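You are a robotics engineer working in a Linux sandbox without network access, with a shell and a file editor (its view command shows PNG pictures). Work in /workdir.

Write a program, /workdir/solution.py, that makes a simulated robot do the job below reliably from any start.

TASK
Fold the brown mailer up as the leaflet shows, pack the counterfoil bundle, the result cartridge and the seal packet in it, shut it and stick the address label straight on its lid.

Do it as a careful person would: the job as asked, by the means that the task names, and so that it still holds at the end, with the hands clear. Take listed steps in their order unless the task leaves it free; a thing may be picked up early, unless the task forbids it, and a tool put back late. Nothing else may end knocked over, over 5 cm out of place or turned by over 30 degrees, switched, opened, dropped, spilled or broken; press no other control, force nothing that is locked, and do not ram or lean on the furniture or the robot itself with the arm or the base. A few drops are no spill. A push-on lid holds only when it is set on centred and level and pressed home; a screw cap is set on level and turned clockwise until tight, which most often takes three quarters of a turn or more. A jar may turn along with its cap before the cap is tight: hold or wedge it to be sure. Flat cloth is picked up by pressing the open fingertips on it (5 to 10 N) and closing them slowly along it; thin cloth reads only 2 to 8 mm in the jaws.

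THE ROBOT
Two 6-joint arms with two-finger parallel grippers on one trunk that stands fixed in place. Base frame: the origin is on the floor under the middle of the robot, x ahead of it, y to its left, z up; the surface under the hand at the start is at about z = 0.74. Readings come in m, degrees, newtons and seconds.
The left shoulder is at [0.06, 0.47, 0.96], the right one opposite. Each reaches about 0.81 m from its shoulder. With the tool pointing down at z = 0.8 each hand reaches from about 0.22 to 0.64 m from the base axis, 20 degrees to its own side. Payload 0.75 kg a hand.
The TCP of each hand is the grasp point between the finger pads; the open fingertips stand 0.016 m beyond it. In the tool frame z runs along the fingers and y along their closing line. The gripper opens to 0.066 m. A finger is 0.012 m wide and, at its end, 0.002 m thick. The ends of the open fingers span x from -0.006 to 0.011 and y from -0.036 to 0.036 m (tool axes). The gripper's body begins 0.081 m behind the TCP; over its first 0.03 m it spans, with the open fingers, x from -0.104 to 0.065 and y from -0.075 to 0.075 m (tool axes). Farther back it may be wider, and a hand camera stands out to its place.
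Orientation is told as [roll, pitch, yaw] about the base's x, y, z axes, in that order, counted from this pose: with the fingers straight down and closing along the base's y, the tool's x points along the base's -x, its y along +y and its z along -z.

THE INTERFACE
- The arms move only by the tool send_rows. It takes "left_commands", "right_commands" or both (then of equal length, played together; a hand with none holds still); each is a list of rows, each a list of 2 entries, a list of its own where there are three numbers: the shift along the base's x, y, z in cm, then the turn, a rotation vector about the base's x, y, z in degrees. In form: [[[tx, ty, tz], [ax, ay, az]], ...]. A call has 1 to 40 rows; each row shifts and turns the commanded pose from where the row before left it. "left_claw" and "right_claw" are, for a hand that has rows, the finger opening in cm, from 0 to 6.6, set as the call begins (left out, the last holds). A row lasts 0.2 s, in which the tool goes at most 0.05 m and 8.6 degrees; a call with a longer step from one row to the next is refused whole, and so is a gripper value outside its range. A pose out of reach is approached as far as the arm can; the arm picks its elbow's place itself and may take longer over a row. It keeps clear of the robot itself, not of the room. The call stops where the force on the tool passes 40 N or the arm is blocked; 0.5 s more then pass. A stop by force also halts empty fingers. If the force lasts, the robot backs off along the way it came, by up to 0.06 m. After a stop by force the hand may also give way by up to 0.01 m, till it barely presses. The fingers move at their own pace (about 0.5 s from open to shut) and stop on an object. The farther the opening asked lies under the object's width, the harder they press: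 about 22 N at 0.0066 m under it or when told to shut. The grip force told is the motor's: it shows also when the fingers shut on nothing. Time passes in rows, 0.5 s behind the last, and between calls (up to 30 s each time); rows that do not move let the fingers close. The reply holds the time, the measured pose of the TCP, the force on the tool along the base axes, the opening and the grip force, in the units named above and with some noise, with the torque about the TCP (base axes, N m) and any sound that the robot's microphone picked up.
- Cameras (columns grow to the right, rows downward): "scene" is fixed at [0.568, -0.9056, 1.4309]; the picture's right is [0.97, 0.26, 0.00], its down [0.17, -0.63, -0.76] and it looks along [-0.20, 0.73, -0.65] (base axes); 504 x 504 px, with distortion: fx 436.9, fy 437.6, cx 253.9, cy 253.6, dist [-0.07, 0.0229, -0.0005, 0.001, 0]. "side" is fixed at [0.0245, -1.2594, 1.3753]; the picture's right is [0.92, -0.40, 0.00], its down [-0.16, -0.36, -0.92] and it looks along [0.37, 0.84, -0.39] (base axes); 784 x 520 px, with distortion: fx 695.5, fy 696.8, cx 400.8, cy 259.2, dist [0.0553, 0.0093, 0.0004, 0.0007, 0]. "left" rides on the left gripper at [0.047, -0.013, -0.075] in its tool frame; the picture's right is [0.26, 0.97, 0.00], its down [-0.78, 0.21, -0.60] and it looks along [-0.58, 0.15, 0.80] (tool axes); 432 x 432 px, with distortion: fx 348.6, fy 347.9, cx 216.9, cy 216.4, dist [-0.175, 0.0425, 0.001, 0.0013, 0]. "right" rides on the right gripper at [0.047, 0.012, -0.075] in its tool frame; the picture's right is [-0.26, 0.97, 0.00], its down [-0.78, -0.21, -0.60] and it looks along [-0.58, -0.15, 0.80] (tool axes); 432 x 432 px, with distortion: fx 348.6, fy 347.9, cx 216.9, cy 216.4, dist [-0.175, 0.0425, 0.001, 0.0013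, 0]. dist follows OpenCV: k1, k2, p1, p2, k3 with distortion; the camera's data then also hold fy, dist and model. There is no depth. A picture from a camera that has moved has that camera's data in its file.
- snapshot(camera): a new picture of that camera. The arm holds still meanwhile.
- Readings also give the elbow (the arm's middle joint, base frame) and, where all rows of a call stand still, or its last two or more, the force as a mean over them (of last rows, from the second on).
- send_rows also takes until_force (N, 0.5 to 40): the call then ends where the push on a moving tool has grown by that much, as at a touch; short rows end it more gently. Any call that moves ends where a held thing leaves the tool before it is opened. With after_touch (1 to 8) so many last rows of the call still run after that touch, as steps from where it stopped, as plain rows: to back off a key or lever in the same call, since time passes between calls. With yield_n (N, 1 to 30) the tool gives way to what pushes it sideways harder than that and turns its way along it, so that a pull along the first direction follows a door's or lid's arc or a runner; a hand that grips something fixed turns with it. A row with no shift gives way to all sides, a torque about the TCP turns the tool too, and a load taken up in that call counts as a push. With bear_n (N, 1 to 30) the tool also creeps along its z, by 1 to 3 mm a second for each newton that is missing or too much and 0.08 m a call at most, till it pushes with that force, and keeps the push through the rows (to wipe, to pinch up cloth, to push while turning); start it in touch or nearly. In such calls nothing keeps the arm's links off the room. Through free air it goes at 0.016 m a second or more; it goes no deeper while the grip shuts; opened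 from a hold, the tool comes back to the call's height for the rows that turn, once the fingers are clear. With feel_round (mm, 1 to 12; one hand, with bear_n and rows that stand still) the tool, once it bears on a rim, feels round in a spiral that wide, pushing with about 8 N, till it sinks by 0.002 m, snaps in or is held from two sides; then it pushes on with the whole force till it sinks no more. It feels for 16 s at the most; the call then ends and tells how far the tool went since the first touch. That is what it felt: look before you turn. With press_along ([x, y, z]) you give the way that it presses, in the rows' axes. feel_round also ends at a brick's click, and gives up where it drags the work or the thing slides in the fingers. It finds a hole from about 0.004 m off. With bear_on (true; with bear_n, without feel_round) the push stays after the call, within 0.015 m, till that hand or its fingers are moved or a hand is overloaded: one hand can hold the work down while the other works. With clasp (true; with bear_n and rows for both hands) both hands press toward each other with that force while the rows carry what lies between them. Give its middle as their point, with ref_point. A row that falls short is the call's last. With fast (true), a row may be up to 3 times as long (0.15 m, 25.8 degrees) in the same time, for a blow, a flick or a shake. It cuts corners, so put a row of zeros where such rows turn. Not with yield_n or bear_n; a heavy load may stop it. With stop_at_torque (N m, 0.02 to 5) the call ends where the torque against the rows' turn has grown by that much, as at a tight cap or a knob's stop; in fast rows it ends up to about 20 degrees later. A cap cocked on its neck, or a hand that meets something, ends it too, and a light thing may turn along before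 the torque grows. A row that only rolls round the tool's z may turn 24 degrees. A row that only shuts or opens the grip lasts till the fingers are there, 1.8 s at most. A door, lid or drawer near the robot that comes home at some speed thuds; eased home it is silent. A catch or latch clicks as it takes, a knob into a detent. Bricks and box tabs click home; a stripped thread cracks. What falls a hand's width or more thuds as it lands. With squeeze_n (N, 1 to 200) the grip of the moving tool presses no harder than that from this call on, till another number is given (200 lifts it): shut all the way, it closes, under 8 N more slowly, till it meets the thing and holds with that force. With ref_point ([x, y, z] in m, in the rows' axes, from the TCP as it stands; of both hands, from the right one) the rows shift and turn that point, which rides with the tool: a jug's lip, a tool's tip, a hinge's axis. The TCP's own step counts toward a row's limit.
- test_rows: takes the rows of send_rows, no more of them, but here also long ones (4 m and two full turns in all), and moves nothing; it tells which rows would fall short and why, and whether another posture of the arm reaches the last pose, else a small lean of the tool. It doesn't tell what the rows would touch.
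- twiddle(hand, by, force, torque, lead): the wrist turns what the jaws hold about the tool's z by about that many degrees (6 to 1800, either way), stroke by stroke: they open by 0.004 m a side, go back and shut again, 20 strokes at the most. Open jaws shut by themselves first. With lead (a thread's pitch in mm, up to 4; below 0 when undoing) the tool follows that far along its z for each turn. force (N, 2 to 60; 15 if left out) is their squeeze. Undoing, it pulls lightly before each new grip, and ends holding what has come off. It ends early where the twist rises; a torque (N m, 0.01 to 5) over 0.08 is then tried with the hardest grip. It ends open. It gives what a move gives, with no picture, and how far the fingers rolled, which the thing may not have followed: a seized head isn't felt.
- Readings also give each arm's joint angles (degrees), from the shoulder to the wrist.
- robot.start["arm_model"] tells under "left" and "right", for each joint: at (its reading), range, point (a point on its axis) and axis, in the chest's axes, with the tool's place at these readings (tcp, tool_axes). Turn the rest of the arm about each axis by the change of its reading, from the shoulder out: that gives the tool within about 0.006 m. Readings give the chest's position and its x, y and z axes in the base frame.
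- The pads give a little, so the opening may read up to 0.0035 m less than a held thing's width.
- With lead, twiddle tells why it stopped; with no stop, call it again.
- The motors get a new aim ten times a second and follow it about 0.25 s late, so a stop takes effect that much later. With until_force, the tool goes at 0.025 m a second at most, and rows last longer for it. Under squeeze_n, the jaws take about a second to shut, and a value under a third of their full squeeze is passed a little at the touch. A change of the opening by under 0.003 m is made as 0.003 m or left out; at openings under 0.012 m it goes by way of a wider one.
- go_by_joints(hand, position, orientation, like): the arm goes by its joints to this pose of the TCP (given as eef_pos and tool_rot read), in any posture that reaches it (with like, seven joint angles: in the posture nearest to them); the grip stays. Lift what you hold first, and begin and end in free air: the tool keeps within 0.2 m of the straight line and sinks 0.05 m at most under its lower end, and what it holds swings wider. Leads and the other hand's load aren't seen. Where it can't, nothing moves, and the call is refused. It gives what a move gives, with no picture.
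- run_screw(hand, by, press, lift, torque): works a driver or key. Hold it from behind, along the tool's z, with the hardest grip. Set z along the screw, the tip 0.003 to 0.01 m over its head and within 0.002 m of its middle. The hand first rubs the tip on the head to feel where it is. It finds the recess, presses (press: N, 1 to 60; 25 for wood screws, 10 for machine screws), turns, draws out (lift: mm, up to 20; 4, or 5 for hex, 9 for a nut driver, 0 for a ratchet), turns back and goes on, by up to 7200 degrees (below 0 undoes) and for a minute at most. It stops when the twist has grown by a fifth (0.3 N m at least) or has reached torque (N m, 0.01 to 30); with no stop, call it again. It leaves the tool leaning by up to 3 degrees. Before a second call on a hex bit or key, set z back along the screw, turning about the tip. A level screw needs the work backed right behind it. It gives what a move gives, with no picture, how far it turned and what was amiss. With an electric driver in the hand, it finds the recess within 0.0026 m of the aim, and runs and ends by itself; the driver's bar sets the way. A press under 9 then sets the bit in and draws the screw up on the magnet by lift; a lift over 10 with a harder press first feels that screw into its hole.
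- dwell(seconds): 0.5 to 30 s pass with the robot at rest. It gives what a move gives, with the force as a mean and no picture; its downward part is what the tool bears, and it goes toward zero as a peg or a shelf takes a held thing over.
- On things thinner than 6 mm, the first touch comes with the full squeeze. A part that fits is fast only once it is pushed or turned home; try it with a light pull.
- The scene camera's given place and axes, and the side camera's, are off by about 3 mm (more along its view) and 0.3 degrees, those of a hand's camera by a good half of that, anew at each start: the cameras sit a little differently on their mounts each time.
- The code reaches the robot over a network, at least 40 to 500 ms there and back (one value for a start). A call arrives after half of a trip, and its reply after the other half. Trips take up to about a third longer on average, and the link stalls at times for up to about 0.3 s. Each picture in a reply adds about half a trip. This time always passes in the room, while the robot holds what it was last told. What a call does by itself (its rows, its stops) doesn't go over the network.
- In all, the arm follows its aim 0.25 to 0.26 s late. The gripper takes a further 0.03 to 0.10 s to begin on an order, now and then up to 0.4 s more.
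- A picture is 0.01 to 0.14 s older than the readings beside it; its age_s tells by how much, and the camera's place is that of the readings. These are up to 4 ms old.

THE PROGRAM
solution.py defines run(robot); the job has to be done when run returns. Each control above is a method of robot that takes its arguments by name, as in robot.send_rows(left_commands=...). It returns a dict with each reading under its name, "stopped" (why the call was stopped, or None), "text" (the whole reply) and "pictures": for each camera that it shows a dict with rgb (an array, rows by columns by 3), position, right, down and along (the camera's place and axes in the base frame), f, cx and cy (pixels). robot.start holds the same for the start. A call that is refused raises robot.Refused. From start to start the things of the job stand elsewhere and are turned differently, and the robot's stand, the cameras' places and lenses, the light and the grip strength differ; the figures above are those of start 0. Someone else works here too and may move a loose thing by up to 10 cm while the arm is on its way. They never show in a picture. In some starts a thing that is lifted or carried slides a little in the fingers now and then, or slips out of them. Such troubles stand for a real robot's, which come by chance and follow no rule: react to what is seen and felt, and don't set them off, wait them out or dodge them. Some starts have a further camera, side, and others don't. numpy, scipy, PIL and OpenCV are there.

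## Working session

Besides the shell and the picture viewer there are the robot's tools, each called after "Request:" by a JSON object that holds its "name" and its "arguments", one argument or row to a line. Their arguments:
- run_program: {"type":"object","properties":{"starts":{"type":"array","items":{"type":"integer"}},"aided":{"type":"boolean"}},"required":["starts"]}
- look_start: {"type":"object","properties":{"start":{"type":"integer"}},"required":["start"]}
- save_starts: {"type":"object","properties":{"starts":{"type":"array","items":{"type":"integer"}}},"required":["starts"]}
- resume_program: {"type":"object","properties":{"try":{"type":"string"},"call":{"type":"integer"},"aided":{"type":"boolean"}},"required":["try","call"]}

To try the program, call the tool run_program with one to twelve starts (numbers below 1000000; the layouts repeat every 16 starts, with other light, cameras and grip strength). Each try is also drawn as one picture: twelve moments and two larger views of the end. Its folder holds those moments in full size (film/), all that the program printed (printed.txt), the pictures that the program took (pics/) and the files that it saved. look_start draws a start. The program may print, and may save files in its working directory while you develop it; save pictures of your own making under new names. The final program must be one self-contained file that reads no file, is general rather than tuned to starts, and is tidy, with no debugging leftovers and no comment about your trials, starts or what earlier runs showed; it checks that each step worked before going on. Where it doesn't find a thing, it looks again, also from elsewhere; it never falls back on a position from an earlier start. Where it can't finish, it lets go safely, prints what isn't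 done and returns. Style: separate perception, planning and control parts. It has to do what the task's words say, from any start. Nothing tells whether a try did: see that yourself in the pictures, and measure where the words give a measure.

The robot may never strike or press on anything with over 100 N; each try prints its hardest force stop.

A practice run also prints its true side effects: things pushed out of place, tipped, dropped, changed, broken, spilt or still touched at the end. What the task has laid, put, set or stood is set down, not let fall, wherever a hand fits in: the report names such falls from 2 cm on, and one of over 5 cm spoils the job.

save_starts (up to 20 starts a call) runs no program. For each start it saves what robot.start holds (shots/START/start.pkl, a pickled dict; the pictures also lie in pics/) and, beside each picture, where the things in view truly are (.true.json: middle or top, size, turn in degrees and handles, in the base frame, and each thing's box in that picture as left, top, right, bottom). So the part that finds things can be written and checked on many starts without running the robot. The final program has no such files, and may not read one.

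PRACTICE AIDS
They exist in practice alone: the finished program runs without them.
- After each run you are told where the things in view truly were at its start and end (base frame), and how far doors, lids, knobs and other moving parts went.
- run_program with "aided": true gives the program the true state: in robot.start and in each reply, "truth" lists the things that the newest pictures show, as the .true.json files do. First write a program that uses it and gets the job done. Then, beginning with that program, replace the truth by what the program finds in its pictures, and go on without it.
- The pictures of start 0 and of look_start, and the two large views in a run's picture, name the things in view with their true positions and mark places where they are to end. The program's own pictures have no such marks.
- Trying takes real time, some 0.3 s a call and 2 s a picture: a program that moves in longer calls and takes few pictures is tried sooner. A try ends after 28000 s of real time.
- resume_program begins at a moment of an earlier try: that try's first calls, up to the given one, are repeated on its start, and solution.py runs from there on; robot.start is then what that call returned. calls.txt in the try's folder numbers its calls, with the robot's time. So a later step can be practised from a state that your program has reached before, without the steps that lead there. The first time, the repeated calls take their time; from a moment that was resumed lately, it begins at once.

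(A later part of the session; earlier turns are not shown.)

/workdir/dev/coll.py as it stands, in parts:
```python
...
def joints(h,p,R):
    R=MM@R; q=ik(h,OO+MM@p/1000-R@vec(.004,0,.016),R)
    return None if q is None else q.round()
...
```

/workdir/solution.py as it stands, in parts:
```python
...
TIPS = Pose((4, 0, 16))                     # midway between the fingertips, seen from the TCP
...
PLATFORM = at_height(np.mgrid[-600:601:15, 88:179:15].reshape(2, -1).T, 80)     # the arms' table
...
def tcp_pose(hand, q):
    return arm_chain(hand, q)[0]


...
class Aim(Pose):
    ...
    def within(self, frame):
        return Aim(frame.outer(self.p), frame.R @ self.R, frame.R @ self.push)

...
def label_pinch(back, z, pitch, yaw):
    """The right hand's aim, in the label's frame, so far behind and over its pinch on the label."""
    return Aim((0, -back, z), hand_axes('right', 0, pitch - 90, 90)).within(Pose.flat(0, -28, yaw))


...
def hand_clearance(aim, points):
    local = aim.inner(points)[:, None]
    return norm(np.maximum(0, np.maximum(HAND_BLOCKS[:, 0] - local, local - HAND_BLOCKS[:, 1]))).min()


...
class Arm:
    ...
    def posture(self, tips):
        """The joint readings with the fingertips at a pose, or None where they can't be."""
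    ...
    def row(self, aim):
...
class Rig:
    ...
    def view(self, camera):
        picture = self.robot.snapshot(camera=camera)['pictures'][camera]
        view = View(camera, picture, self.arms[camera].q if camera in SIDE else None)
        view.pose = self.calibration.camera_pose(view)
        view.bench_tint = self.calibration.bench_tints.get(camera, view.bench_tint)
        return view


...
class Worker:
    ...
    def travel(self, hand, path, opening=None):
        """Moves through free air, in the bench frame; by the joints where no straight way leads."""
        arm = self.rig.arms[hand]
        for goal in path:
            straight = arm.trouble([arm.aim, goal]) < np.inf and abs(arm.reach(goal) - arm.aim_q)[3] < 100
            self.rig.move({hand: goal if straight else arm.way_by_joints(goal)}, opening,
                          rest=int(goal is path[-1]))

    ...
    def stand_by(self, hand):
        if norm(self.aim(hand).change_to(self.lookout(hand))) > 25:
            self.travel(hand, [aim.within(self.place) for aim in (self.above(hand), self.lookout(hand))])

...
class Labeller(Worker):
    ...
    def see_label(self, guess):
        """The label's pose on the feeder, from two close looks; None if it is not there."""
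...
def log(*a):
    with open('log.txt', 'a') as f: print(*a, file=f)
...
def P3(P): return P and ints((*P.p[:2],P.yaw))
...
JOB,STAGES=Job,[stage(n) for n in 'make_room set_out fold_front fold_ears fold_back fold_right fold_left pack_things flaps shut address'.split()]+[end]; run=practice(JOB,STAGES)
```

```bash
cd /workdir && cat src/4b_bench.py && cat dev/mock.py mockall && ls runs | tail -12 && df -h /workdir | tail -1
```

```text
# --------------------------------------------------------------------------------------------
# Planning: where on the bench to fold, and where to put things that are in the way
# --------------------------------------------------------------------------------------------

FINGER_ROOM = vec(*mirrored([(80, 285), (145, 200), (145, 115), (172, 105), (175, 62), (235, 58),
                             (258, 20), (258, -35), (235, -58), (175, -62), (170, -110), (90, -145)]))
HAND_ROOM = vec(*mirrored([(75, 277), (135, 190), (140, 110), (225, 95), (228, 20), (320, 12),
                           (320, -32), (265, -75), (135, -115)]))
SCOOP_SPOTS = vec(*mirrored([(143, 74), (236, -10), (60, -51)]))
FRONT_SPOTS = vec(*mirrored([(45, -122)]))
SLIDE_SPOTS = at_height(mirrored([(0, 165), (95, 165), (110, 85), (150, 15), (108, -82), (45, -95)]), 0)
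LID_SPOTS = at_height(mirrored([(68, 0)]), 63)
SLOTS = {CARTRIDGE: Pose((-22, 2, CARD)), PACKET: Pose((27, 2, CARD)),
         BUNDLE: Pose((0, 2, CARD + CARTRIDGE.size[2]))}
LABEL_SPOT = Pose((22, 2, 67))
HALF_TURN = Pose.flat(0, 0, 180)


def laid(points, places):
    """The points of a plane shape, laid at each of the places (x, y, yaw)."""
    x, y, yaw = np.moveaxis(np.asarray(places, float)[..., None, :], -1, 0)
    (c, n), (u, v) = cos_sin(yaw), np.asarray(points).T[:2]
    return np.stack([x + c * u - n * v, y + n * u + c * v], -1)


def rim_of(outline):
    return np.vstack([outline, along_edges(outline, 15)[0]])


def depth_in(cells):
    """How far each cell of the map lies inside a region; negative outside it."""
    return MAP_CELL * (distance_transform_edt(cells) - distance_transform_edt(~cells))


def lack(depth, points, margin):
    """The cost of points that lie less deep in a region than they should."""
    return np.maximum(0, margin - sample(depth, (points - MAP[0, 0]) / MAP_CELL).min(-1))**2 / 16


def mailer_rims(angles, place):
    poses = panel_poses(angles, place)
    return np.vstack([poses[name].outer(points[::3]) for name, (points, _) in RIMS.items()])


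def hand_clearance(aim, points):
    local = aim.inner(points)[:, None]
    return norm(np.maximum(0, np.maximum(HAND_BLOCKS[:, 0] - local, local - HAND_BLOCKS[:, 1]))).min()


def best_drag(arm, spots, start, goal):
    """The path on which a hand presses on one of the mailer's spots and drags it toward a goal."""
    twist = np.clip(wrapped(goal.yaw - start.yaw), -50, 50)

    def path(spot, tilt):
        def at(part, height, push=ZERO):
            frame = Pose(start.p + part * (goal.p - start.p), turn((part - .5) * twist * Z))
            return Aim(spot + height * Z, hand_axes(arm.hand, tilt)).within(frame).shifted(ZERO, push)

        return ([at(0, 85), at(0, 14), at(0, 4, -9 * Z)]
                + [at(part, 4, 5 * unit(at(part + .01, 4).p - at(part, 4).p) - 9 * Z)
                   for part in (.02, .25, .5, .75, 1)] + [at(1, 12), at(1, 60)])

    def cost(choice):
        (x, y, _), tilt = choice
        return arm.trouble(path(*choice)) + (tilt / 30)**2 - (SIDE[arm.hand] * x - .7 * abs(y - 10)) / 25

    spots = spots @ turn((start.yaw + twist / 2) * Z).T
    return path(*min(product(spots[SIDE[arm.hand] * spots[:, 0] > 50], (10, 22, 36, 45)), key=cost))


class BenchPlan:
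    """The place at which the front wall is raised, the blank's route to it, and the place for
    the rest of the work."""

    def __init__(self, bare, label, blank):
        feeder, sheet = (label.outer(at_height(outline, 0)) for outline in (FEEDER, LABEL))
        standing = cells_within(feeder) | (~bare & (np.cumsum(bare, 0) > 0))
        self.on_bench, self.free = depth_in(bare), depth_in(~standing)
        self.off_feeder = depth_in(~cells_within(feeder, sheet))
        self.front_place = self.best_place(vec(0, 402, 0), 105, 386, FRONT_SPOTS, BLANK)
        self.work_place = self.best_place(vec(0, 372, 0), 60, 332, SCOOP_SPOTS, HAND_ROOM)
        way = self.best_way(vec(*blank.p[:2], blank.yaw), self.front_place.p)
        self.route = [Pose.flat(*stop) for stop in way]
        passed = np.linspace(np.vstack([(*blank.p[:2], blank.yaw), way[:-1]]), way, 12).reshape(-1, 3)
        self.aside = depth_in(~cells_within(*laid(BLANK, passed), *laid(
            FINGER_ROOM, np.linspace(self.front_place.p, self.work_place.p, 4))))

    def best_place(self, wanted, sideways, nearest, spots, room):
        places = np.mgrid[-sideways:sideways + 1:5, nearest:wanted[1] + 25:4, 0:1].reshape(3, -1).T
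        cost = (norm((places - wanted) / (50, 30, 1))**2 + lack(self.on_bench, laid(spots, places), 6)
                + lack(self.free, laid(rim_of(BLANK), places), 5)
                + lack(self.off_feeder, laid(rim_of(room), places), 14))
        return Pose.flat(*places[cost.argmin()])

    def best_way(self, start, goal):
        """The stops (x, y, yaw) of a slide on which the blank meets nothing that stands."""
        vias = np.mgrid[-120:121:20, 300:441:20, 0:1.1:.25].reshape(3, -1).T * (1, 1, start[2])
        vias = np.vstack([goal, vias])
        passed = np.vstack([np.linspace(start, vias, 11)[1:], np.linspace(vias, goal, 11)[1:]])
        margin = min(12, *sample(self.free, (laid(rim_of(BLANK), [start, goal]) - MAP[0, 0]) / MAP_CELL).min(1))
        cost = (lack(self.free, laid(rim_of(BLANK), passed), margin).max(0)
                + lack(self.on_bench, laid([(-95, 0), (95, 0)], vias * (1, 1, 0)), 30)
                + (norm(vias - start) + norm(vias - goal)) / 100 + .5 * (vias != goal).any(1))
        ends = [start, vias[cost.argmin()], goal][:3 if cost.argmin() else 2]
        return np.vstack([np.linspace(a, b, 2 + int(abs(b[2] - a[2]) / 48))[1:] for a, b in zip(ends, ends[1:])])

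    def in_the_way(self, thing, pose):
        return lack(self.aside, pose.outer(rim_of(footprint(thing)))[:, :2], 6) > 0

    def parking_spots(self, thing, poses):
        """Spots for a thing beside the work, the best first."""
        spots = np.mgrid[-500:501:10, 230:681:10, 0:180:15].reshape(3, -1).T
        spots = spots[sample(self.aside, (spots[:, :2] - MAP[0, 0]) / MAP_CELL) > 20]
        others = [pose.outer(footprint(other, 8)) for other, pose in poses.items() if other != thing]
        rims = laid(rim_of(footprint(thing)), spots)
        cost = (lack(self.aside, rims, 18) + 2 * lack(self.on_bench, rims, 14) + lack(self.free, rims, 50) / 20
                + lack(depth_in(~cells_within(*others)), rims, 24) + lack(self.off_feeder, rims, 100) / 10
                + norm(spots[:, :2] - poses[thing].p[:2]) / 100
                + abs(wrapped(spots[:, 2] - poses[thing].yaw, 180)) / 200)
        return (Pose.flat(*spots[k]) for k in np.argsort(cost) if cost[k] < 20)


class Carry:
    """How a hand takes a thing from one pose to another; into a box, if its place is given."""

    def __init__(self, hand, tilt, lean, start, goal, box):
        self.hand, self.start, self.goal, self.box = hand, start, goal, box
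        self.catch = Aim((4 + abs(tilt) / 4) * Z, hand_axes(hand, tilt, lean, 180))
        self.grip = Aim(self.catch.p, hand_axes(hand, 0, lean, 180))
        self.put = self.grip.within(goal)

    @classmethod
    def easiest(cls, arms, obstacles, start, goal, box=None):
        """The carry whose one grip serves best at both ends, or None."""
        leans, goals = ((-15, -19), [goal]) if box else ((0, -15, 15, -30, 30), [goal, goal * HALF_TURN])
        best, least = None, np.inf
        for hand, tilt, lean, *ends in product(SIDE, (0, 8, -8), leans, [start, start * HALF_TURN], goals):
            carry, cost = cls(hand, tilt, lean, *ends, box), (lean / 30)**2 + (tilt / 8)**2
            path = [carry.over_start(75), carry.over_start(0)] + carry.path()
            if cost < least and (cost := cost + arms[hand].trouble(path, obstacles)) < least:
                best, least = carry, cost
        return best

    def over_start(self, height):
        """The aim so high over the thing from which the hand's camera sees all of it."""
        return self.catch.shifted(height * vec(0, .25, 1)).within(self.start)

    def round_the_lid(self, height=32):
        if not self.box:
            return []
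        s, (x, y, _) = SIDE[self.hand], self.box.inner(self.start.p)
        behind = Aim(self.box.outer((s * max(s * x, 270), y - 30, height)), self.over_start(0).R)
        return [behind] * int(y > 40) + [Aim(self.box.outer((250 * s, -15, height)), self.put.R)]

    def path(self):
        """The low way from the start to over the goal, or to the side of the box."""
        end = self.box.outer((165 * SIDE[self.hand], -5, 32)) if self.box else self.put.p + 28 * Z
        return [self.over_start(0).shifted(28 * Z)] + self.round_the_lid() + [Aim(end, self.put.R)]


"""mock.py LAYOUT [DQ key | random seed >= 100] [limit]: dry run; clearances of the commanded poses"""
import sys,os,pickle,json,glob,inspect
LAY,KEY,LIM=(list(map(int,sys.argv[1:]))+[3,3,20][len(sys.argv)-1:])[:3]
d='/workdir/tmp/mock%d'%((LAY+KEY)%2); os.makedirs(d,exist_ok=True); os.chdir(d); os.system('rm -f *')
exec(open('/workdir/solution.py').read())
rng=np.random.default_rng(KEY); DQ=pickle.load(open('/workdir/tmp/dq.pkl','rb')).get(KEY) or {h:(KEY>=100)*rng.uniform(-1,1,6)*vec(1.4,.6,.6,4.6,2.6,4.6) for h in SIDE}
def blocks(w):
    B={'rail':((-15,-75,-95),(20,75,-62)),'plate':((-30,-50,-95),(35,50,-81)),'cam':((42,-25,-87),(67,25,-63)),'dummy':((-110,-23,-138),(-72,23,-92)),'motor':((-72,-25,-135),(25,25,-95)),'wrist':((-35,-35,-230),(35,35,-135))}
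    for k,z in enumerate((16,2,-12,-27,-42)):
        t=min(1,(16-z+7)/58); x0,x1,y=-1-25*t,9+19*t,2.5+23.5*t; z0=z-15 if k<4 else -62
        B['f+%d'%k]=((x0,w/2,z0),(x1,w/2+y,z)); B['f-%d'%k]=((x0,-w/2-y,z0),(x1,-w/2,z))
    return list(B),np.array(list(B.values()),float)
U=np.array([p for p in product(np.linspace(0,1,13),repeat=3) if sum(c in (0,1) for c in p)>=2])
def apart(P,W):
    N,B={},{}; best=(99,'','')
    for h in SIDE: N[h],B[h]=blocks(W[h])
    for h in SIDE:
        o=OTHER[h]; Q=P[o].inner(P[h].outer(B[h][:,:1]+U*(B[h][:,1:]-B[h][:,:1])))[:,:,None]
        D=norm(np.maximum(0,np.maximum(B[o][:,0]-Q,Q-B[o][:,1]))); i,_,j=np.unravel_index(D.argmin(),D.shape)
        best=min(best,(D.min(),*((N[h][i],N[o][j]) if h=='left' else (N[o][j],N[h][i]))))
    return best
def who():
    f=inspect.currentframe().f_back; o=[]
    while f and len(o)<2:
        if f.f_code.co_name not in ('call','move','go','both','grip','send_rows','travel','note','go_by_joints','anchor','insist','f'): o.append(f.f_code.co_name)
        f=f.f_back
    return '<'.join(o)
WORST={}
def note(kind,v,*more):
    k=kind,who()
    if v<WORST.get(k,(1e9,))[0]: WORST[k]=(round(v),r.n+1,*more)
class Robot:
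    class Refused(Exception): pass
    def __init__(s,n):
        s.start=pickle.load(open('/workdir/shots/%d/start.pkl'%n,'rb')); s.T=[t for f in glob.glob('/workdir/shots/%d/pics/*.true.json'%n) for t in json.load(open(f))['things']]
        s.start['truth']=s.T; s.t=0; s.n=0; s.c={}; s.w={h:66 for h in SIDE}
    def reply(s):
        r={k:v for k,v in s.start.items() if k!='pictures'}; s.t+=.8; s.n+=1; r.update(text='time click',stopped=None,time=s.t)
        for h in SIDE:
            P=ROBOT.inverse()*tcp_pose(h,s.rig.arms[h].aim_q); r.update({h+'_eef_pos':P.p/1000,h+'_tool_rot':Rotation.from_matrix(P.R@TOOL_DOWN).as_euler('xyz',degrees=True),h+'_grip_width':s.w[h]/1000})
        return r
    def send_rows(s,**k):
        for h in SIDE: s.w[h]=max(k.get(h+'_claw',s.w[h]/10)*10,41 if k.get('squeeze_n')==GENTLE_GRIP else 5)
        n=max(len(k.get(h+'_commands',[])) for h in SIDE)
        for i in range(n):
            for h in SIDE:
                if h+'_commands' not in k: continue
                a,b=k[h+'_commands'][i]; assert norm(a)<=5 and norm(b)<=8.6,(a,b)
                q0=joint_angles(h,ROBOT*s.c[h]); s.c[h]=Pose(s.c[h].p+10*np.array(a),turn(b)@s.c[h].R); q=joint_angles(h,ROBOT*s.c[h])
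                if q is None or q0 is None: note('COMMAND OUT OF REACH',0,h); continue
                if abs(q-q0).max()>25: note('fast joint',-abs(q-q0).max(),h,q0.round(),q.round())
                B=blocks(s.w[h])[1]; Q=tcp_pose(h,q).outer(B[:,:1]+U*(B[:,1:]-B[:,:1])); c=np.hypot(np.maximum(Q[...,1]-172,0),np.maximum(Q[...,2]-75,0)).min()
                if c<14: note('platform',c,h)
            if (i%2 or i==n-1) and norm(s.c['left'].p-s.c['right'].p)<260:
                e=apart(s.c,s.w)
                if e[0]<LIM: note('hands',*e,'row',i+1)
                if os.environ.get('TRACE')==str(s.n+1): print(i+1,e)
        s.t+=.2*n
        return s.reply()
    def go_by_joints(s,hand,position,orientation,**k):
        s.c[hand]=Pose(1000*np.array(position),Rotation.from_euler('xyz',orientation,degrees=True).as_matrix()@TOOL_DOWN); return s.reply()
    def dwell(s,seconds): s.t+=seconds; return s.reply()
    def snapshot(s,camera): s.n+=1; return {'pictures':{camera:s.start['pictures'][camera]},'truth':s.T}
r=Robot(LAY); _init=Rig.__init__
def init(s,robot): r.rig=s; _init(s,robot); s.calibration.joints=DQ
Rig.__init__=init
TT={t['name']:true_pose(t) for t in r.T if 'yaw' in t and 'centre' in t}; AT={th:TT[th.name]*Pose.flat(0,0,90) for th in THINGS}
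def see(s,v): s.sightings=[[]]; return TT['brown mailer']
Calibration.see_blank=see; _slide=Folder.slide_to
def slide(s,goal,*a):
    rise=s.rise; n=[0]
    def count():
        rise(); n[0]+=1
        if n[0]==2: s.place=goal
    s.rise=count; _slide(s,goal,*a); del s.rise
Folder.slide_to=slide
def near(s):
    s.agreement=1
    if 'front wall' in s.names: s.angles['front wall']=max(10,s.angles['front wall'])
    return s
MailerFit.near=near
find_thing=lambda th,*a:AT[th]; slide_in_grip=lambda *a:0; fit_label=lambda v,p:p; find_label=lambda v:TT['address label']*Pose(75*Z)
bare_bench=lambda v,c:(MAP[...,1]>235)&((MAP[...,1]<700)|(MAP[...,0]<0))&(MAP[...,0]>min(-320,min(p.p[0] for p in AT.values())-60))
_put=Packer.put_down; _in=Packer.lies_in_box
def put(s,th,c): _put(s,th,c); AT[th]=c.goal
Packer.put_down=put; Packer.lies_in_box=lambda s,t:_in(s,t) or 1
run(r); print('mock',r.n,'calls',round(r.t),'s',os.popen('grep -e EXC -e ^shift log.txt | sed s/.*route//').read().strip())
for k,v in WORST.items(): print(' ',*k,*v)
#!/bin/bash
cd /workdir; for k in 0 1; do (for n in $(seq $k 2 15); do python3 dev/mock.py $n ${1:-8} ${2:-0} 2>&1 | sed -E "s/^mock [0-9]+ calls [0-9]+ s \[[^]]*\]//" | grep . > tmp/mock_$n.txt; done) & done; wait; for n in $(seq 0 15); do [ -s tmp/mock_$n.txt ] && echo "-- $n $(cat tmp/mock_$n.txt | cut -c1-250)"; done
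067_start0
067_start13
067_start3
067_start8
068_start0
068_start14
068_start7
068_start8
069_start14
069_start4
069_start7
069_start8
/dev/vda        252G   13G   69G  16% /
```

```bash
cd /workdir && W=150 ./st 069_start8 fold_front fold_ears; W=150 ./st 069_start4 fold_front fold_ears
```

```text
== fold_front at call 111
115  SEE ag0.94 err 0.1,-0.6,0.6 
122 lift_edge |L -45,-78,41 e0,0,-1 F-4,-15,-1 w66 | fw=28
123 lift_edge |L -45,-96,50 e-1,0,0 F7,3,-3 w66 |R 23,55,4 e3,-1,-1 F6,-4,22 w60 | fw=8
127 lift_edge |L -50,-52,49 e-6,21,3 F3,-4,-4 w66 | fw=55 box=3,407,0
128 lift_edge |L -44,-100,54 e-2,-1,0 F5,3,-4 w66 |R 22,55,4 e4,0,-1 F2,-1,20 w60 | fw=24
130  SEE ag0.93 err 0.4,0.4,0.6 fw~23
132 raise_front |L -45,-31,71 e-2,-1,-3 F8,0,-4 w66 | fw=82
133 raise_front |L -47,-37,69 e-4,7,2 F7,2,-2 w36 | fw=90
134 raise_front |L -49,-2,46 e-6,-2,-8 F0,-4,11 w36 | fw=138 lfe=-5 rfe=-5
135 raise_front |L -49,1,42 e-5,-2,-9 F-6,-8,13 w36 | fw=144 lfe=-20 rfe=-20
136 raise_front |L -49,4,38 e-5,-3,-8 F-7,-8,17 w35 | fw=150 lfe=-38 rfe=-38
137 raise_front | fw=154 lfe=-55 rfe=-55
138 raise_front |L -44,-63,56 e-1,-1,-3 F-6,-3,2 w36 | fw=92 lfe=-30 rfe=-30
142  SEE ag0.92 err -0.6,-0.6,-0.1 fw~92 lfe~-30 rfe~-30
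146  SEE ag0.93 err -0.5,-0.6,-0.1 
149 slide_to |L -149,12,59 e1,0,-1 F0,0,-4 w12 |R 149,12,60 e-1,-1,0 F-1,1,-4 w12 | box=0,374,0
153  SEE ag0.97 err -0.4,-0.1,0.3 
== fold_ears at call 153
== fold_front at call 65
69  SEE ag0.95 err 0.6,0.7,0.1 
76 lift_edge |R 66,-25,52 e21,52,10 F2,-1,-2 w66 | box=-78,400,0
84  SEE ag0.94 err -0.9,0.8,0.6 
94 lift_edge |R 69,-25,48 e24,49,3 F0,1,-3 w66 | fw=3 box=-79,402,1
97  SEE ag0.94 err -0.3,0.3,-0.0 fw~3
102 lift_edge |R 59,-39,48 e14,35,6 F-1,-4,-4 w66 | fw=64
103 lift_edge |L -22,55,5 e-3,0,0 F-6,-6,21 w60 |R 46,-95,51 e2,0,0 F-10,5,-2 w66 | fw=30
106 lift_edge |L -22,55,4 e-4,0,-1 F-2,6,28 w60 |R 59,-47,14 e14,35,5 F3,-5,2 w66 | fw=46
107 lift_edge |R 57,-25,31 e15,14,-20 F-10,-1,-13 w66 | bw=4 fw=70 box=-77,404,2 tilt=4
108 lift_edge |L -24,53,5 e-4,0,0 F0,0,4 w59 |R 66,-48,13 e25,50,-46 F8,-5,2 w66 | bw=1 fw=44 tilt=1
   !! ['stopped in row 5 (right hand): the force on the tool passed its limit at 40 N (the readings are from after the']
109 withdraw |L -23,50,6 e1,0,0 F1,1,1 w66 | box=-76,408,3
111 withdraw |L -32,45,22 e-1,-1,-2 F5,6,-4 w66 | fw=39 box=-76,412,3
117 withdraw |R 62,-72,119 e5,3,-6 F-1,0,-4 w66 | fw=36 box=-74,423,5
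128  SEE ag0.78 err -0.2,0.5,0.2 fw~1
134 lift_edge |L -23,54,4 e-2,-4,-1 F-2,3,25 w60 |R 62,-48,15 e17,34,6 F5,-6,2 w66 | fw=46
135 lift_edge |R 58,-25,35 e15,16,-13 F-1,-6,-12 w66 | bw=3 fw=71 box=-73,425,6 tilt=3
136 lift_edge |L -24,54,5 e-3,-3,0 F-6,-5,22 w59 |R 41,-97,55 e-1,0,0 F-9,7,-3 w66 | bw=0 fw=38 tilt=0
139 lift_edge |L -24,54,5 e-3,-3,0 F-4,2,31 w59 |R 62,-48,15 e19,37,6 F6,-7,1 w66 | fw=45
140 lift_edge |R 56,-24,40 e16,17,-11 F0,-7,-8 w66 | bw=3 fw=82 box=-72,428,8 tilt=3
141 lift_edge |L -24,53,5 e-4,-1,0 F-7,-5,20 w59 |R 37,-101,61 e-1,0,2 F-9,5,-2 w66 | bw=0 fw=41 tilt=0
143  SEE ag0.92 err -1.0,0.8,0.1 fw~40
145 raise_front |R 45,-26,70 e2,1,-3 F-8,3,-3 w66 | fw=86
146 raise_front |R 47,-34,68 e4,8,2 F-7,4,-1 w36 | fw=93
147 raise_front |R 48,0,45 e5,-3,-9 F6,-8,11 w36 | fw=140 lfe=-8 rfe=-8
148 raise_front |R 48,3,41 e5,-3,-9 F5,-8,15 w35 | fw=146 lfe=-25 rfe=-25
149 raise_front |R 48,6,36 e5,-3,-10 F7,-8,15 w35 | fw=153 lfe=-49 rfe=-49
150 raise_front | fw=157 lfe=-65 rfe=-65
151 raise_front |R 47,-61,56 e4,-1,-4 F6,-4,2 w36 | fw=93 lfe=-36 rfe=-36
155  SEE ag0.95 err 0.3,-0.0,0.4 fw~93 lfe~-35 rfe~-35
159  SEE ag0.95 err 0.3,0.2,0.5 
162 slide_to |L -138,7,59 e-1,0,-1 F-1,0,-4 w12 |R 164,-9,60 e1,0,0 F0,0,-4 w12 | box=-12,387,3
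166  SEE ag0.94 err 0.4,0.7,0.1 
169 slide_to |L -145,11,61 e1,-1,1 F2,1,-4 w12 |R 154,6,60 e1,-1,0 F-1,-1,-5 w12 | box=-3,377,1
173  SEE ag0.93 err 0.5,0.9,-0.2 
== fold_ears at call 173
```

```bash
cd /workdir && for r in 068_start0 068_start7 068_start14 069_start7 069_start14; do echo "--- $r"; W=120 ./st $r fold_front fold_ears | grep -v slide_to | head -24; done; ./lg 069_start4 72 95 a | cut -c1-170
```

```text
--- 068_start0
== fold_front at call 94
98  SEE ag0.93 err -0.1,1.9,-0.3 
105 lift_edge |L -61,-44,40 e-17,32,-1 F0,0,-4 w66 | box=2,408,-1
110 lift_edge |L -63,-43,42 e-21,30,-5 F0,1,-4 w66 | box=2,410,-2
115 lift_edge |L -44,-77,36 e-3,-6,-11 F1,-10,-4 w66 | fw=22 box=2,412,-3
116 lift_edge |L -40,-102,54 e-1,-1,0 F7,4,-3 w66 |R 23,55,4 e5,1,-1 F4,-1,19 w60 | fw=4
118  SEE ag0.94 err 0.4,2.3,0.3 fw~4
123 lift_edge |L -44,-70,39 e0,-1,-8 F3,-9,-3 w66 | fw=32
124 lift_edge |L -46,-94,54 e-2,-1,0 F7,3,-2 w66 |R 24,55,4 e5,2,-1 F6,-3,20 w60 | fw=11
127 lift_edge |L -45,-72,14 e-1,11,3 F-6,-11,3 w66 |R 23,55,4 e5,3,-1 F6,2,25 w60 | fw=18 box=2,414,-3
128 lift_edge |L -56,-45,43 e-11,16,-7 F3,-2,-6 w66 | fw=55
129 lift_edge |L -43,-95,60 e1,0,2 F6,4,-2 w66 |R 24,55,4 e5,3,-1 F1,1,20 w60 | fw=25
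131  SEE ag0.94 err 0.3,2.0,-0.2 fw~25
132 raise_front |L -46,-107,6 e-1,-1,0 F-5,-2,4 w36 | fw=11
133 raise_front |L -49,1,46 e-5,-3,-8 F-3,-6,10 w36 | fw=138 lfe=-5 rfe=-5
134 raise_front |L -49,4,43 e-5,-3,-8 F-4,-6,12 w35 | fw=143 lfe=-17 rfe=-17
135 raise_front |L -49,6,40 e-5,-4,-8 F-5,-7,14 w35 | fw=147 lfe=-28 rfe=-28
136 raise_front | fw=149 lfe=-35 rfe=-35
137 raise_front |L -46,-58,57 e-2,1,-2 F-6,-3,1 w36 | fw=89 lfe=-18 rfe=-18
141  SEE ag0.93 err -0.7,2.2,-0.4 fw~89 lfe~-17 rfe~-18
145  SEE ag0.91 err -0.6,2.1,-0.5 
152  SEE ag0.95 err 0.4,1.8,-0.4 
== fold_ears at call 152
--- 068_start7
== fold_front at call 85
89  SEE ag0.93 err -0.0,1.9,-0.3 
96 lift_edge |L -63,-46,40 e-19,31,0 F-1,0,-3 w66 | box=2,404,-2
101 lift_edge |L -45,-78,35 e-3,-4,-11 F1,-11,-5 w66 | fw=20 box=1,406,-3
102 lift_edge |L -42,-99,55 e0,-1,1 F7,3,-2 w66 |R 22,57,5 e3,0,0 F3,-3,21 w60 | fw=4
106 lift_edge |L -45,-74,38 e-2,-2,-8 F2,-10,-4 w66 | fw=30 box=2,408,-3
107 lift_edge |L -42,-100,55 e0,0,1 F7,4,-3 w66 |R 23,56,5 e4,1,0 F6,-4,20 w60 | fw=10
109  SEE ag0.94 err 0.2,1.3,-0.5 fw~9
111 raise_front |L -48,2,46 e-4,-2,-8 F-2,-6,10 w36 | fw=139 lfe=-7 rfe=-7
112 raise_front |L -48,4,43 e-4,-3,-8 F-5,-7,12 w35 | fw=144 lfe=-19 rfe=-19
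113 raise_front |L -48,6,40 e-4,-4,-8 F-5,-8,15 w35 | fw=148 lfe=-31 rfe=-31
114 raise_front | fw=151 lfe=-44 rfe=-44
115 raise_front |L -47,-60,55 e-3,-2,-4 F-7,-4,1 w36 | fw=90 lfe=-24 rfe=-24
119  SEE ag0.91 err 0.1,1.6,-0.8 fw~90 lfe~-23 rfe~-23
123  SEE ag0.91 err -0.0,1.4,-0.8 
130  SEE ag0.96 err -0.3,1.3,-0.6 
== fold_ears at call 130
--- 068_start14
== fold_front at call 101
105  SEE ag0.95 err 0.9,0.7,-0.7 
112 lift_edge |R 48,-81,27 e4,-4,-13 F-5,-9,-5 w66 | fw=14
113 lift_edge |L -21,56,5 e-2,-2,0 F-5,-4,22 w60 |R 43,-99,49 e1,-1,0 F-10,3,-4 w66 | fw=0 box=-76,386,2
117 lift_edge |R 45,-82,30 e5,-6,-16 F-2,-11,-5 w66 | fw=16 box=-74,388,3
118 lift_edge |L -22,55,5 e-3,0,0 F-3,-2,21 w60 |R 39,-101,55 e1,-1,1 F-10,3,-3 w66 | fw=0
122 lift_edge |R 41,-81,32 e4,-6,-14 F-3,-10,-5 w66 | fw=19
123 lift_edge |L -22,56,5 e-2,1,0 F-4,-1,23 w60 |R 35,-102,54 e0,-1,0 F-9,4,-4 w66 | fw=3
125  SEE ag0.93 err -1.0,1.0,-0.8 fw~3
130 lift_edge |R 46,-79,32 e5,-4,-14 F-3,-9,-4 w66 | fw=23 box=-73,391,5
131 lift_edge |L -23,55,5 e-3,1,0 F-5,-4,20 w60 |R 39,-98,55 e-1,-1,1 F-9,3,-3 w66 | fw=6
135 lift_edge |R 42,-73,35 e4,0,-11 F-3,-7,-4 w66 | fw=31 box=-71,392,6
136 lift_edge |L -23,55,5 e-3,2,0 F-4,-2,23 w60 |R 36,-99,55 e-1,0,1 F-9,4,-4 w66 | fw=11
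138  SEE ag0.91 err -1.1,0.8,-0.8 fw~11
   !! ["right hand out of reach, approached as far as the arm can: row 13 (row 13: the arm would meet the robot's body"]
142 withdraw |L -27,50,6 e-4,-11,-18 F6,5,1 w66 | box=-77,386,6
159  SEE ag0.95 err 1.0,0.3,-0.0 
   !! ["right hand out of reach, approached as far as the arm can: row 12 (row 12: the arm would meet the robot's body"]
165 withdraw |L -25,54,6 e-5,-9,-18 F5,4,0 w66 | box=-85,379,7
182  SEE ag0.96 err 0.6,0.9,-0.3 
   !! ["right hand out of reach, approached as far as the arm can: row 13 (row 13: the arm would meet the robot's body"]
188 withdraw |L -26,53,6 e-5,-9,-18 F6,4,0 w66 | box=-92,373,8
190 withdraw |L -29,51,101 e-10,-11,-24 F0,0,-3 w66 | box=-94,372,8
EXC Failure('"raise front" did not work in 3 tries') [('f', 2095), ('fold_front', 1954), ('insist', 1239)]
--- 069_start7
== fold_front at call 85
89  SEE ag0.93 err -1.0,1.8,-0.3 
96 lift_edge |L -62,-36,49 e-16,38,7 F0,1,-5 w66 | fw=4
100 lift_edge |L -47,-82,10 e-1,1,0 F-10,-17,3 w66 |R 22,56,4 e2,-2,-1 F-3,9,26 w60 | box=1,404,-1
101 lift_edge |L -54,-45,51 e-9,25,4 F1,-4,-4 w66 | fw=58
102 lift_edge |L -45,-94,55 e0,1,1 F6,3,-3 w66 |R 22,56,5 e2,-1,0 F6,-6,21 w60 | fw=27
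104  SEE ag0.93 err 0.5,1.9,-0.9 fw~26
106 raise_front |L -46,-27,71 e-1,1,-2 F7,1,-4 w66 | fw=84
107 raise_front |L -48,-35,69 e-3,6,3 F7,1,-2 w36 | fw=90
108 raise_front |L -49,1,46 e-5,-2,-7 F0,-3,9 w36 | fw=138 lfe=-5 rfe=-5
109 raise_front |L -49,4,43 e-5,-2,-8 F-5,-7,12 w36 | fw=143 lfe=-17 rfe=-17
110 raise_front |L -49,6,40 e-5,-3,-7 F-6,-7,15 w35 | fw=148 lfe=-28 rfe=-28
111 raise_front | lfe=-38 rfe=-38 box=1,406,-2
112 raise_front |L -48,-62,55 e-3,-1,-4 F-6,-3,1 w36 | fw=89 lfe=-20 rfe=-20
116  SEE ag0.90 err -1.1,1.8,-0.6 fw~89 lfe~-19 rfe~-19
120  SEE ag0.91 err -1.0,1.9,-0.6 
127  SEE ag0.96 err -1.0,1.5,-0.6 
== fold_ears at call 127
--- 069_start14
== fold_front at call 81
85  SEE ag0.95 err 1.5,0.5,-0.1 
92 lift_edge |R 70,-24,47 e25,52,5 F-4,1,-4 w66 | fw=2
97 lift_edge |R 60,-39,49 e16,34,3 F2,-5,-4 w66 | fw=65
98 lift_edge |L -21,56,5 e-2,-2,0 F-4,-2,23 w60 |R 44,-97,55 e1,-1,0 F-10,3,-3 w66 | fw=31
100  SEE ag0.95 err 0.3,0.9,-0.3 fw~30
102 raise_front |R 48,-28,69 e4,2,-4 F-11,1,-4 w66 | fw=84 box=-79,393,2
103 raise_front |R 49,-35,67 e6,9,1 F-10,2,-2 w36 | fw=91
104 raise_front |R 53,0,44 e9,0,-9 F3,-5,12 w36 | fw=140 lfe=-9 rfe=-9
105 raise_front |R 53,4,39 e8,-1,-10 F11,-10,17 w36 | fw=148 lfe=-31 rfe=-31
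106 raise_front | fw=153 lfe=-53 rfe=-53
107 raise_front |R 46,-63,55 e4,-1,-5 F7,-3,2 w36 | fw=91 lfe=-29 rfe=-29
111  SEE ag0.92 err 1.4,0.5,-0.4 fw~91 lfe~-28 rfe~-28
115  SEE ag0.92 err 1.7,0.4,-0.4 
122  SEE ag0.95 err 1.4,1.1,-0.4 
== fold_ears at call 122
72 lift_edge |R 46,-95,107 e0,-3,-2 F9,-4,0 w66 | 
73 lift_edge |R 46,-94,20 e0,-2,-1 F-1,0,1 w66 | 
74 lift_edge |R 47,-91,9 e1,-2,2 F14,-7,12 w66 | 
75 lift_edge |L -22,56,4 e-2,-3,-1 F0,8,28 w60 |R 46,-83,10 e1,-1,0 F11,-18,3 w66 | 
76 lift_edge |R 66,-25,52 e21,52,10 F2,-1,-2 w66 | box=-78,400,0
77 lift_edge |L -23,54,5 e-2,-2,0 F-7,-6,22 w60 |R 45,-96,50 e0,0,0 F-9,4,-2 w66 | 
78 lift_edge |R 46,-94,19 e1,0,-2 F3,-1,1 w66 | 
79 lift_edge |R 46,-92,9 e1,-1,2 F11,-6,12 w66 | 
80 lift_edge |L -23,55,4 e-3,-2,-1 F-1,3,28 w60 |R 45,-84,10 e1,0,1 F9,-18,5 w66 | 
81 lift_edge |R 68,-24,49 e24,49,3 F1,-1,-3 w66 | 
82 lift_edge |L -23,55,5 e-3,-2,0 F-4,-3,20 w60 |R 44,-95,55 e-1,1,1 F-10,4,-4 w66 | 
83 locate |R 288,8,123 e1,0,0 F-3,5,-2 w66 | 
84  SEE ag0.94 err -0.9,0.8,0.6 
85 lift_edge |R 45,-96,107 e0,-4,-2 F9,-4,0 w66 | 
86 lift_edge |R 46,-95,21 e1,-3,-1 F-2,0,2 w66 | 
87 lift_edge |R 47,-91,10 e2,-2,2 F13,-6,14 w66 | 
88 lift_edge |L -23,55,5 e-3,-2,0 F-3,3,24 w60 |R 45,-83,10 e0,-2,0 F14,-19,6 w66 | 
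89 lift_edge |R 68,-26,47 e24,50,5 F-1,0,-4 w66 | 
90 lift_edge |L -22,55,5 e-3,-1,0 F-5,-3,21 w60 |R 44,-94,50 e0,1,0 F-10,4,-3 w66 | 
91 lift_edge |R 45,-92,21 e0,1,-1 F-1,1,2 w66 | 
92 lift_edge |R 46,-92,9 e1,-2,2 F9,-5,14 w66 | 
93 lift_edge |L -22,55,4 e-3,-1,-1 F-2,5,27 w60 |R 45,-84,9 e0,0,0 F15,-20,6 w66 | 
94 lift_edge |R 69,-25,48 e24,49,3 F0,1,-3 w66 | fw=3 box=-79,402,1
95 lift_edge |L -22,54,4 e-3,-1,-1 F-3,-2,22 w60 |R 44,-96,54 e0,0,0 F-8,4,-4 w66 | 
```

```bash
cd /workdir && W=170 ./st 069_start7 flaps end | cut -c1-170; echo; W=150 ./st 068_start0 shut end | cut -c1-150 | head -40
```

```text
== flaps at call 396
399  SEE ag0.74 err -1.0,1.4,-0.1 
401 hold_lid |L -61,53,118 e1,-1,-2 F-2,-4,2 w2 | box=-5,381,-1
404  SEE ag0.79 err -1.7,2.8,0.0 
406 bend_tuck |R -28,-21,152 e3,4,-3 F-1,1,6 w66 | l=2 tf=116
407 bend_tuck |R 260,-22,240 e1,-1,0 F-2,5,0 w66 | l=0 tf=59
409  SEE ag0.78 err -0.1,1.6,-0.6 tf~59
411 fold_wing |R 52,44,117 e2,-1,-3 F4,-5,2 w46 | rlw=133 bw=91
412 fold_wing |R 46,43,117 e1,0,-3 F5,-4,2 w22 | rlw=152
413 fold_wing |R 46,50,117 e5,2,-3 F9,-6,4 w6 | rlw=172 bw=89 box=-7,381,-1 cb=1,4,28,-90,2 rc=-26,3,12,88,1
419  SEE ag0.83 err -1.2,2.9,-0.6 l~2 rlw~172
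421 fold_wing |L -53,45,117 e-2,0,-3 F-5,-5,2 w46 | llw=132 box=-9,382,-1
422 fold_wing |L -47,45,117 e-2,1,-2 F-4,-5,3 w23 | llw=152
423 fold_wing |L -46,51,117 e-7,2,-3 F-8,-7,3 w6 | llw=172
424 fold_wing |L -46,51,117 e-6,3,-3 F-8,-6,12 w6 | l=2
426 free_wings |L -46,52,118 e-7,6,-2 F-7,-4,3 w6 |R 46,51,117 e7,4,-3 F9,-6,4 w6 | box=-10,385,-2 tilt=2 sp=28,1,13,-90,2
427 free_wings |L -47,39,119 e-1,0,-1 F4,6,0 w34 |R 50,37,118 e1,0,-2 F-4,4,0 w34 | llw=137 l=-1 rlw=134 box=-10,387,-1 tilt=0 sp=27,0,11,-90,0
428 free_wings |L -167,34,118 e-1,0,-1 F2,5,-5 w50 |R 169,30,118 e1,-1,-2 F-2,4,-4 w50 | llw=101 rlw=104
431  SEE ag0.82 err -1.2,2.3,-0.5 l~-0 llw~98 rlw~103
== shut at call 431
433 bear_on_wal |R 78,-1,71 e-3,-1,-1 F-1,0,10 w56 | riw=84 rwt=95
435  SEE ag0.79 err -0.4,2.6,-0.4 
437 tuck_in |L -4,42,158 e1,-2,3 F0,1,5 w52 | l=1 tf=106
438 tuck_in |L -4,31,153 e1,-3,1 F8,7,4 w36 | l=4 tf=111
439 tuck_in |L -5,8,143 e1,0,5 F7,6,4 w36 | l=18 bw=91
440 tuck_in |L -5,-10,123 e1,-3,4 F4,3,4 w36 | l=36 rlw=110 tf=114
441 tuck_in |L -4,-17,107 e2,-4,4 F3,1,4 w38 | l=47 rlw=121
442 tuck_in |L -3,-20,94 e2,-3,2 F-2,-2,11 w39 | l=58 rlw=142
443 tuck_in |L -3,-21,87 e2,2,7 F0,0,15 w47 | l=62 rlw=155 tf=110 bw=89
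444 tuck_in |L -2,-20,88 e3,3,8 F1,1,2 w58 | l=57 rlw=134 tf=108
445 tuck_in |L -7,-49,138 e-1,-2,-2 F3,3,-4 w58 | l=33 rlw=107 tf=67
447  SEE ag0.82 err -1.7,2.2,-0.3 l~33 tf~66
448 press_lid |R 161,0,111 e2,0,-1 F-2,3,-4 w56 | rlw=104
450 press_lid |L -8,-12,72 e-6,8,4 F0,2,22 w49 | bw=91 fw=91 l=87 tf=40 LID=-2 box=-9,381,-2
451 press_lid |L -7,-10,139 e-1,-1,1 F0,0,-3 w50 | l=49 tf=53 box=-6,370,-1
454  SEE ag0.69 err -1.6,0.4,-0.4 fw~92 bw~92 l~44
== address at call 454
   .. fit_label [-0.1, -0.3, np.float64(-0.5)]
   !! ["right hand out of reach, approached as far as the arm can: row 2 (row 2: the arm would meet the robot's body; "]
   .. fit_label [-0.2, 0.2, np.float64(0.6)]
   !! ["right hand out of reach, approached as far as the arm can: row 2 (row 2: the arm would meet the robot's body; "]
   .. fit_label [0.2, -0.1, np.float64(-0.0)]
   !! ["right hand out of reach, approached as far as the arm can: row 2 (row 2: the arm would meet the robot's body; "]
EXC Failure('"stick label" did not work in 3 tries') [('f', 2112), ('address', 2014), ('insist', 1244)]

== shut at call 476
480  SEE ag0.83 err -0.4,2.6,-0.3 l~0
482 tuck_in |L -3,40,157 e2,-5,2 F0,0,5 w52 | l=2 tf=105
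483 tuck_in |L -3,29,153 e2,-5,0 F8,7,2 w36 | l=6 tf=110
484 tuck_in |L -4,6,142 e1,-2,4 F8,4,4 w36 | l=21 bw=91
485 tuck_in |L -4,-12,121 e1,-5,2 F5,2,4 w36 | l=39
486 tuck_in |L -4,-20,104 e1,-7,1 F3,-1,6 w37 | l=52
487 tuck_in |L -4,-24,88 e2,-8,-4 F0,-3,6 w42 | l=64 tf=106
488 tuck_in |L -5,-25,78 e1,-2,-1 F1,0,10 w47 | l=70
489 tuck_in |L -4,-26,78 e1,-3,-2 F2,2,6 w58 | l=67 tf=104
492  SEE ag0.87 err -0.7,2.8,0.3 fw~88 bw~92 l~65 tf~100
493 press_lid |R 164,1,109 e1,0,-3 F-2,5,-4 w56 | box=-13,391,1
495 press_lid |L -5,-26,66 e-5,-1,-2 F-5,-3,20 w48 | l=92 tf=88
499  SEE ag0.75 err 0.2,3.5,0.3 l~77 tf~90
== address at call 499
   .. fit_label [0.1, 0.4, np.float64(-0.2)]
508 peel_label |R 416,-30,76 e-3,1,1 F1,-9,8 w6 | al=409,400,78,3,0
509 peel_label |R 419,-59,183 e0,-2,-2 F2,0,-4 w0 | al=413,364,161,2,49
511  SEE ag0.82 err -1.3,3.2,0.6 l~83
512 travel |R 23,-24,179 e2,-1,-3 F7,-1,2 w0 | al=28,3,168,-2,23
513 lay_label |L -111,-24,169 e-2,-1,-2 F-3,-2,-1 w66 |R 22,-23,114 e1,-1,-1 F7,-2,3 w0 | al=27,4,102,-1,23
   .. fit_label [9.0, 6.3, np.float64(-2.9)]
515 lay_label |R 14,-30,73 e0,0,-1 F6,-2,3 w0 | al=17,-1,72,0,1
519 lay_label |R 14,-51,90 e0,0,-1 F-8,1,-4 w9 | al=18,-2,68,0,1
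521 lay_label |L 20,22,86 e-1,-2,-1 F2,2,-4 w6 | al=18,-2,66,0,3
536 press_label |R 18,12,79 e-2,-2,2 F-1,2,-3 w42 | box=-11,392,1
   .. fit_label [-3.0, -4.0, np.float64(-1.0)]
== end at call 544
```

```bash
cd /workdir && cat > dev/x9.py <<'E'
def address(job, tape):
    job.stand_by('left'); job.label = job.see_label(job.label); arm = job.rig.arms['right']
    log('label', P3(job.label), job.label.p[2], job.rig.calibration.joints['right'].round(1))
    job.travel('right', [label_pinch(25, 110, 57, 0).within(job.label)], 26)
    first = True
    for yaw in (-45, -30, -15, 0, 15, 30, 45):
        o = 'yaw %d:' % yaw
        for pitch in (25, 35, 45, 50, 55, 60, 65, 70):
            aim = label_pinch(0, 0, pitch, yaw).within(job.label); a = copy(arm)
            if a.posture(aim) is None: o += ' %d:none' % pitch; continue
            rows = [[x.tolist() for x in a.row(aim)]]
            try: r = tape.test_rows(right_commands=rows)
            except tape.Refused as e: o += ' %d:ref' % pitch; log(e); continue
            if first or (yaw == 0 and pitch in (55, 70)): log({k: v for k, v in r.items() if k != 'truth'}, a.aim_q.round()); first = False
            m = re.findall(r'short by ([\d.]+) m', r['text']); o += ' %d:%s%s/%d' % (pitch, m and int(1000*float(m[0])) or 'ok', 'B' * ('body' in r['text']), hand_clearance(tcp_pose('right', a.aim_q) * TIPS, PLATFORM))
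        log(o)
    job.rig.view('scene')
STAGES[-2] = address
E
./build x4 x9; echo "run=practice(JOB,STAGES,'069_start7','address')" >> solution.py; python3 - <<'E'
import pickle
f=open('/workdir/runs/069_start7/tape.pkl','rb')
try:
    while 1:
        n,r=pickle.load(f)
        if 'meet' in r['text']: print(n,r['text'][:1500]); break
except EOFError: pass
E
```

```text
461 time: 1037.3
left_eef_pos: [0.3705, 0.2794, 0.8874]
left_tool_rot: [-1.5, -28.1, -90.2]
left_contact_force: [5.3, -2.0, -2.3]
left_torque: [0.07, -0.15, 0.06]
left_grip_width: 0.0657
left_grasp_force: 0.0
left_joint angles: [17.0, 7.0, 0.0, 121.5, 36.4, 50.5, -97.0]
left_elbow: [0.1519, 0.4421, 1.25]
right_eef_pos: [0.1827, -0.3259, 0.859]
right_tool_rot: [-33.2, -1.2, 54.4]
right_contact_force: [-0.7, -0.2, 2.4]
right_torque: [-0.08, -0.01, -0.09]
right_grip_width: 0.026
right_grasp_force: 0.0
right_joint angles: [81.2, -6.4, 0.0, 149.1, -35.7, 58.4, 51.9]
right_elbow: [0.0642, -0.4451, 1.2652]
right hand out of reach, approached as far as the arm can: row 2 (row 2: the arm would meet the robot's body; short by 0.01 m and 0.0 degrees)
right joints allow a turn about the tool's z of: [0.0, -220.0]
chest position: [-0.0001, -0.0001, 0.9599]
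chest axes: [[1.0, 0.0, 0.0], [0.0, 1.0, 0.0], [0.0, 0.0, 1.0]]
```

Request:
{"name": "resume_program", "arguments": {
  "try": "069_start7",
  "call": 454,
  "aided": true
}}

```text
start 7: the program ran to its end; ended at 1056 s after 63 calls; force stops 0; side effects: none; picture: runs/070_start7/film.png
truly, at the start (base frame, m): brown mailer middle [0.285, -0.081, 0.741], turned -120.0 degrees; counterfoil bundle middle [0.581, 0.312, 0.748], turned -168.0 degrees; brown mailer inside top [0.289, -0.083, 0.743], turned -120.0 degrees; result cartridge middle [0.469, 0.177, 0.748], turned -51.0 degrees; seal packet middle [0.589, 0.18, 0.748], turned 136.0 degrees; address label middle [0.233, -0.364, 0.815], turned -125.0 degrees; mailer leaflet middle [0.649, -0.404, 0.873], turned -101.0 degrees; brown mailer left inner wall middle [0.382, 0.085, 0.741], turned to -0.0 degrees (shut 90.0, open 0.0); brown mailer left wall top middle [0.364, 0.055, 0.741], turned to -0.0 degrees (shut 90.0, open 0.0); printed panel middle [0.399, -0.7, 0.803], turned -98.0 degrees; brown mailer left outer wall middle [0.346, 0.024, 0.741], turned to -0.0 degrees (shut 90.0, open 0.0); label feeder middle [0.271, -0.39, 0.777], turned -125.0 degrees; printed panel middle [0.363, -0.695, 0.803], turned -98.0 degrees; brown mailer left front ear middle [0.268, 0.054, 0.741], turned to -0.0 degrees (shut 90.0, open 0.0); window panel middle [0.328, -0.69, 0.803], turned -98.0 degrees; brown mailer left back ear middle [0.411, -0.03, 0.741], turned to 0.0 degrees (shut 90.0, open 0.0)
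truly, at the end (base frame, m): brown mailer middle [0.371, 0.008, 0.742], turned -91.0 degrees; counterfoil bundle middle [0.375, 0.007, 0.768], turned 180.0 degrees; brown mailer inside top [0.375, 0.008, 0.743], turned -91.0 degrees; result cartridge middle [0.373, 0.034, 0.751], turned -2.0 degrees; seal packet middle [0.372, -0.02, 0.751], turned 179.0 degrees; address label middle [0.233, -0.364, 0.815], turned -125.0 degrees; label feeder middle [0.271, -0.39, 0.777], turned -125.0 degrees; brown mailer left wall top middle [0.372, 0.093, 0.806], turned to 94.6 degrees (shut 90.0, open 0.0); brown mailer left lid wing middle [0.369, 0.081, 0.82], turned to 100.5 degrees (shut 90.0, open 0.0); brown mailer left outer wall middle [0.372, 0.097, 0.774], turned to 89.6 degrees (shut 90.0, open 0.0); brown mailer left front ear middle [0.344, 0.094, 0.772], turned to 89.5 degrees (shut 90.0, open 0.0); brown mailer left inner wall middle [0.372, 0.089, 0.774], turned to 84.8 degrees (shut 90.0, open 0.0); brown mailer left back ear middle [0.4, 0.093, 0.772], turned to 89.5 degrees (shut 90.0, open 0.0); brown mailer lid middle [0.382, 0.008, 0.838], turned to 49.2 degrees (shut 90.0, open 0.0); brown mailer tuck flap middle [0.316, 0.009, 0.863], turned to 52.8 degrees (shut 90.0, open 0.0); corner post middle [0.194, -0.585, 0.805], turned -98.0 degrees
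truly, parts that move: brown mailer left inner wall turns from 90 (shut) to 0 (open) degrees: -0 at the start, -0 to 111.2 on the way, 84.8 at the end; brown mailer left wall top turns from 90 (shut) to 0 (open) degrees: -0 at the start, -0.1 to 99.5 on the way, 94.6 at the end; brown mailer left outer wall turns from 90 (shut) to 0 (open) degrees: -0 at the start, -0.1 to 90.4 on the way, 89.6 at the end; brown mailer left front ear turns from 90 (shut) to 0 (open) degrees: -0 at the start, -37.9 to 172 on the way, 89.5 at the end; brown mailer left back ear turns from 90 (shut) to 0 (open) degrees: 0 at the start, 0 to 172 on the way, 89.5 at the end; brown mailer right back ear turns from 90 (shut) to 0 (open) degrees: 0 at the start, -0.1 to 172 on the way, 89.5 at the end; brown mailer right lid wing turns from 90 (shut) to 0 (open) degrees: 0 at the start, 0 to 172 on the way, 103.2 at the end; brown mailer right inner wall turns from 90 (shut) to 0 (open) degrees: -0 at the start, -0 to 111 on the way, 84.5 at the end
```

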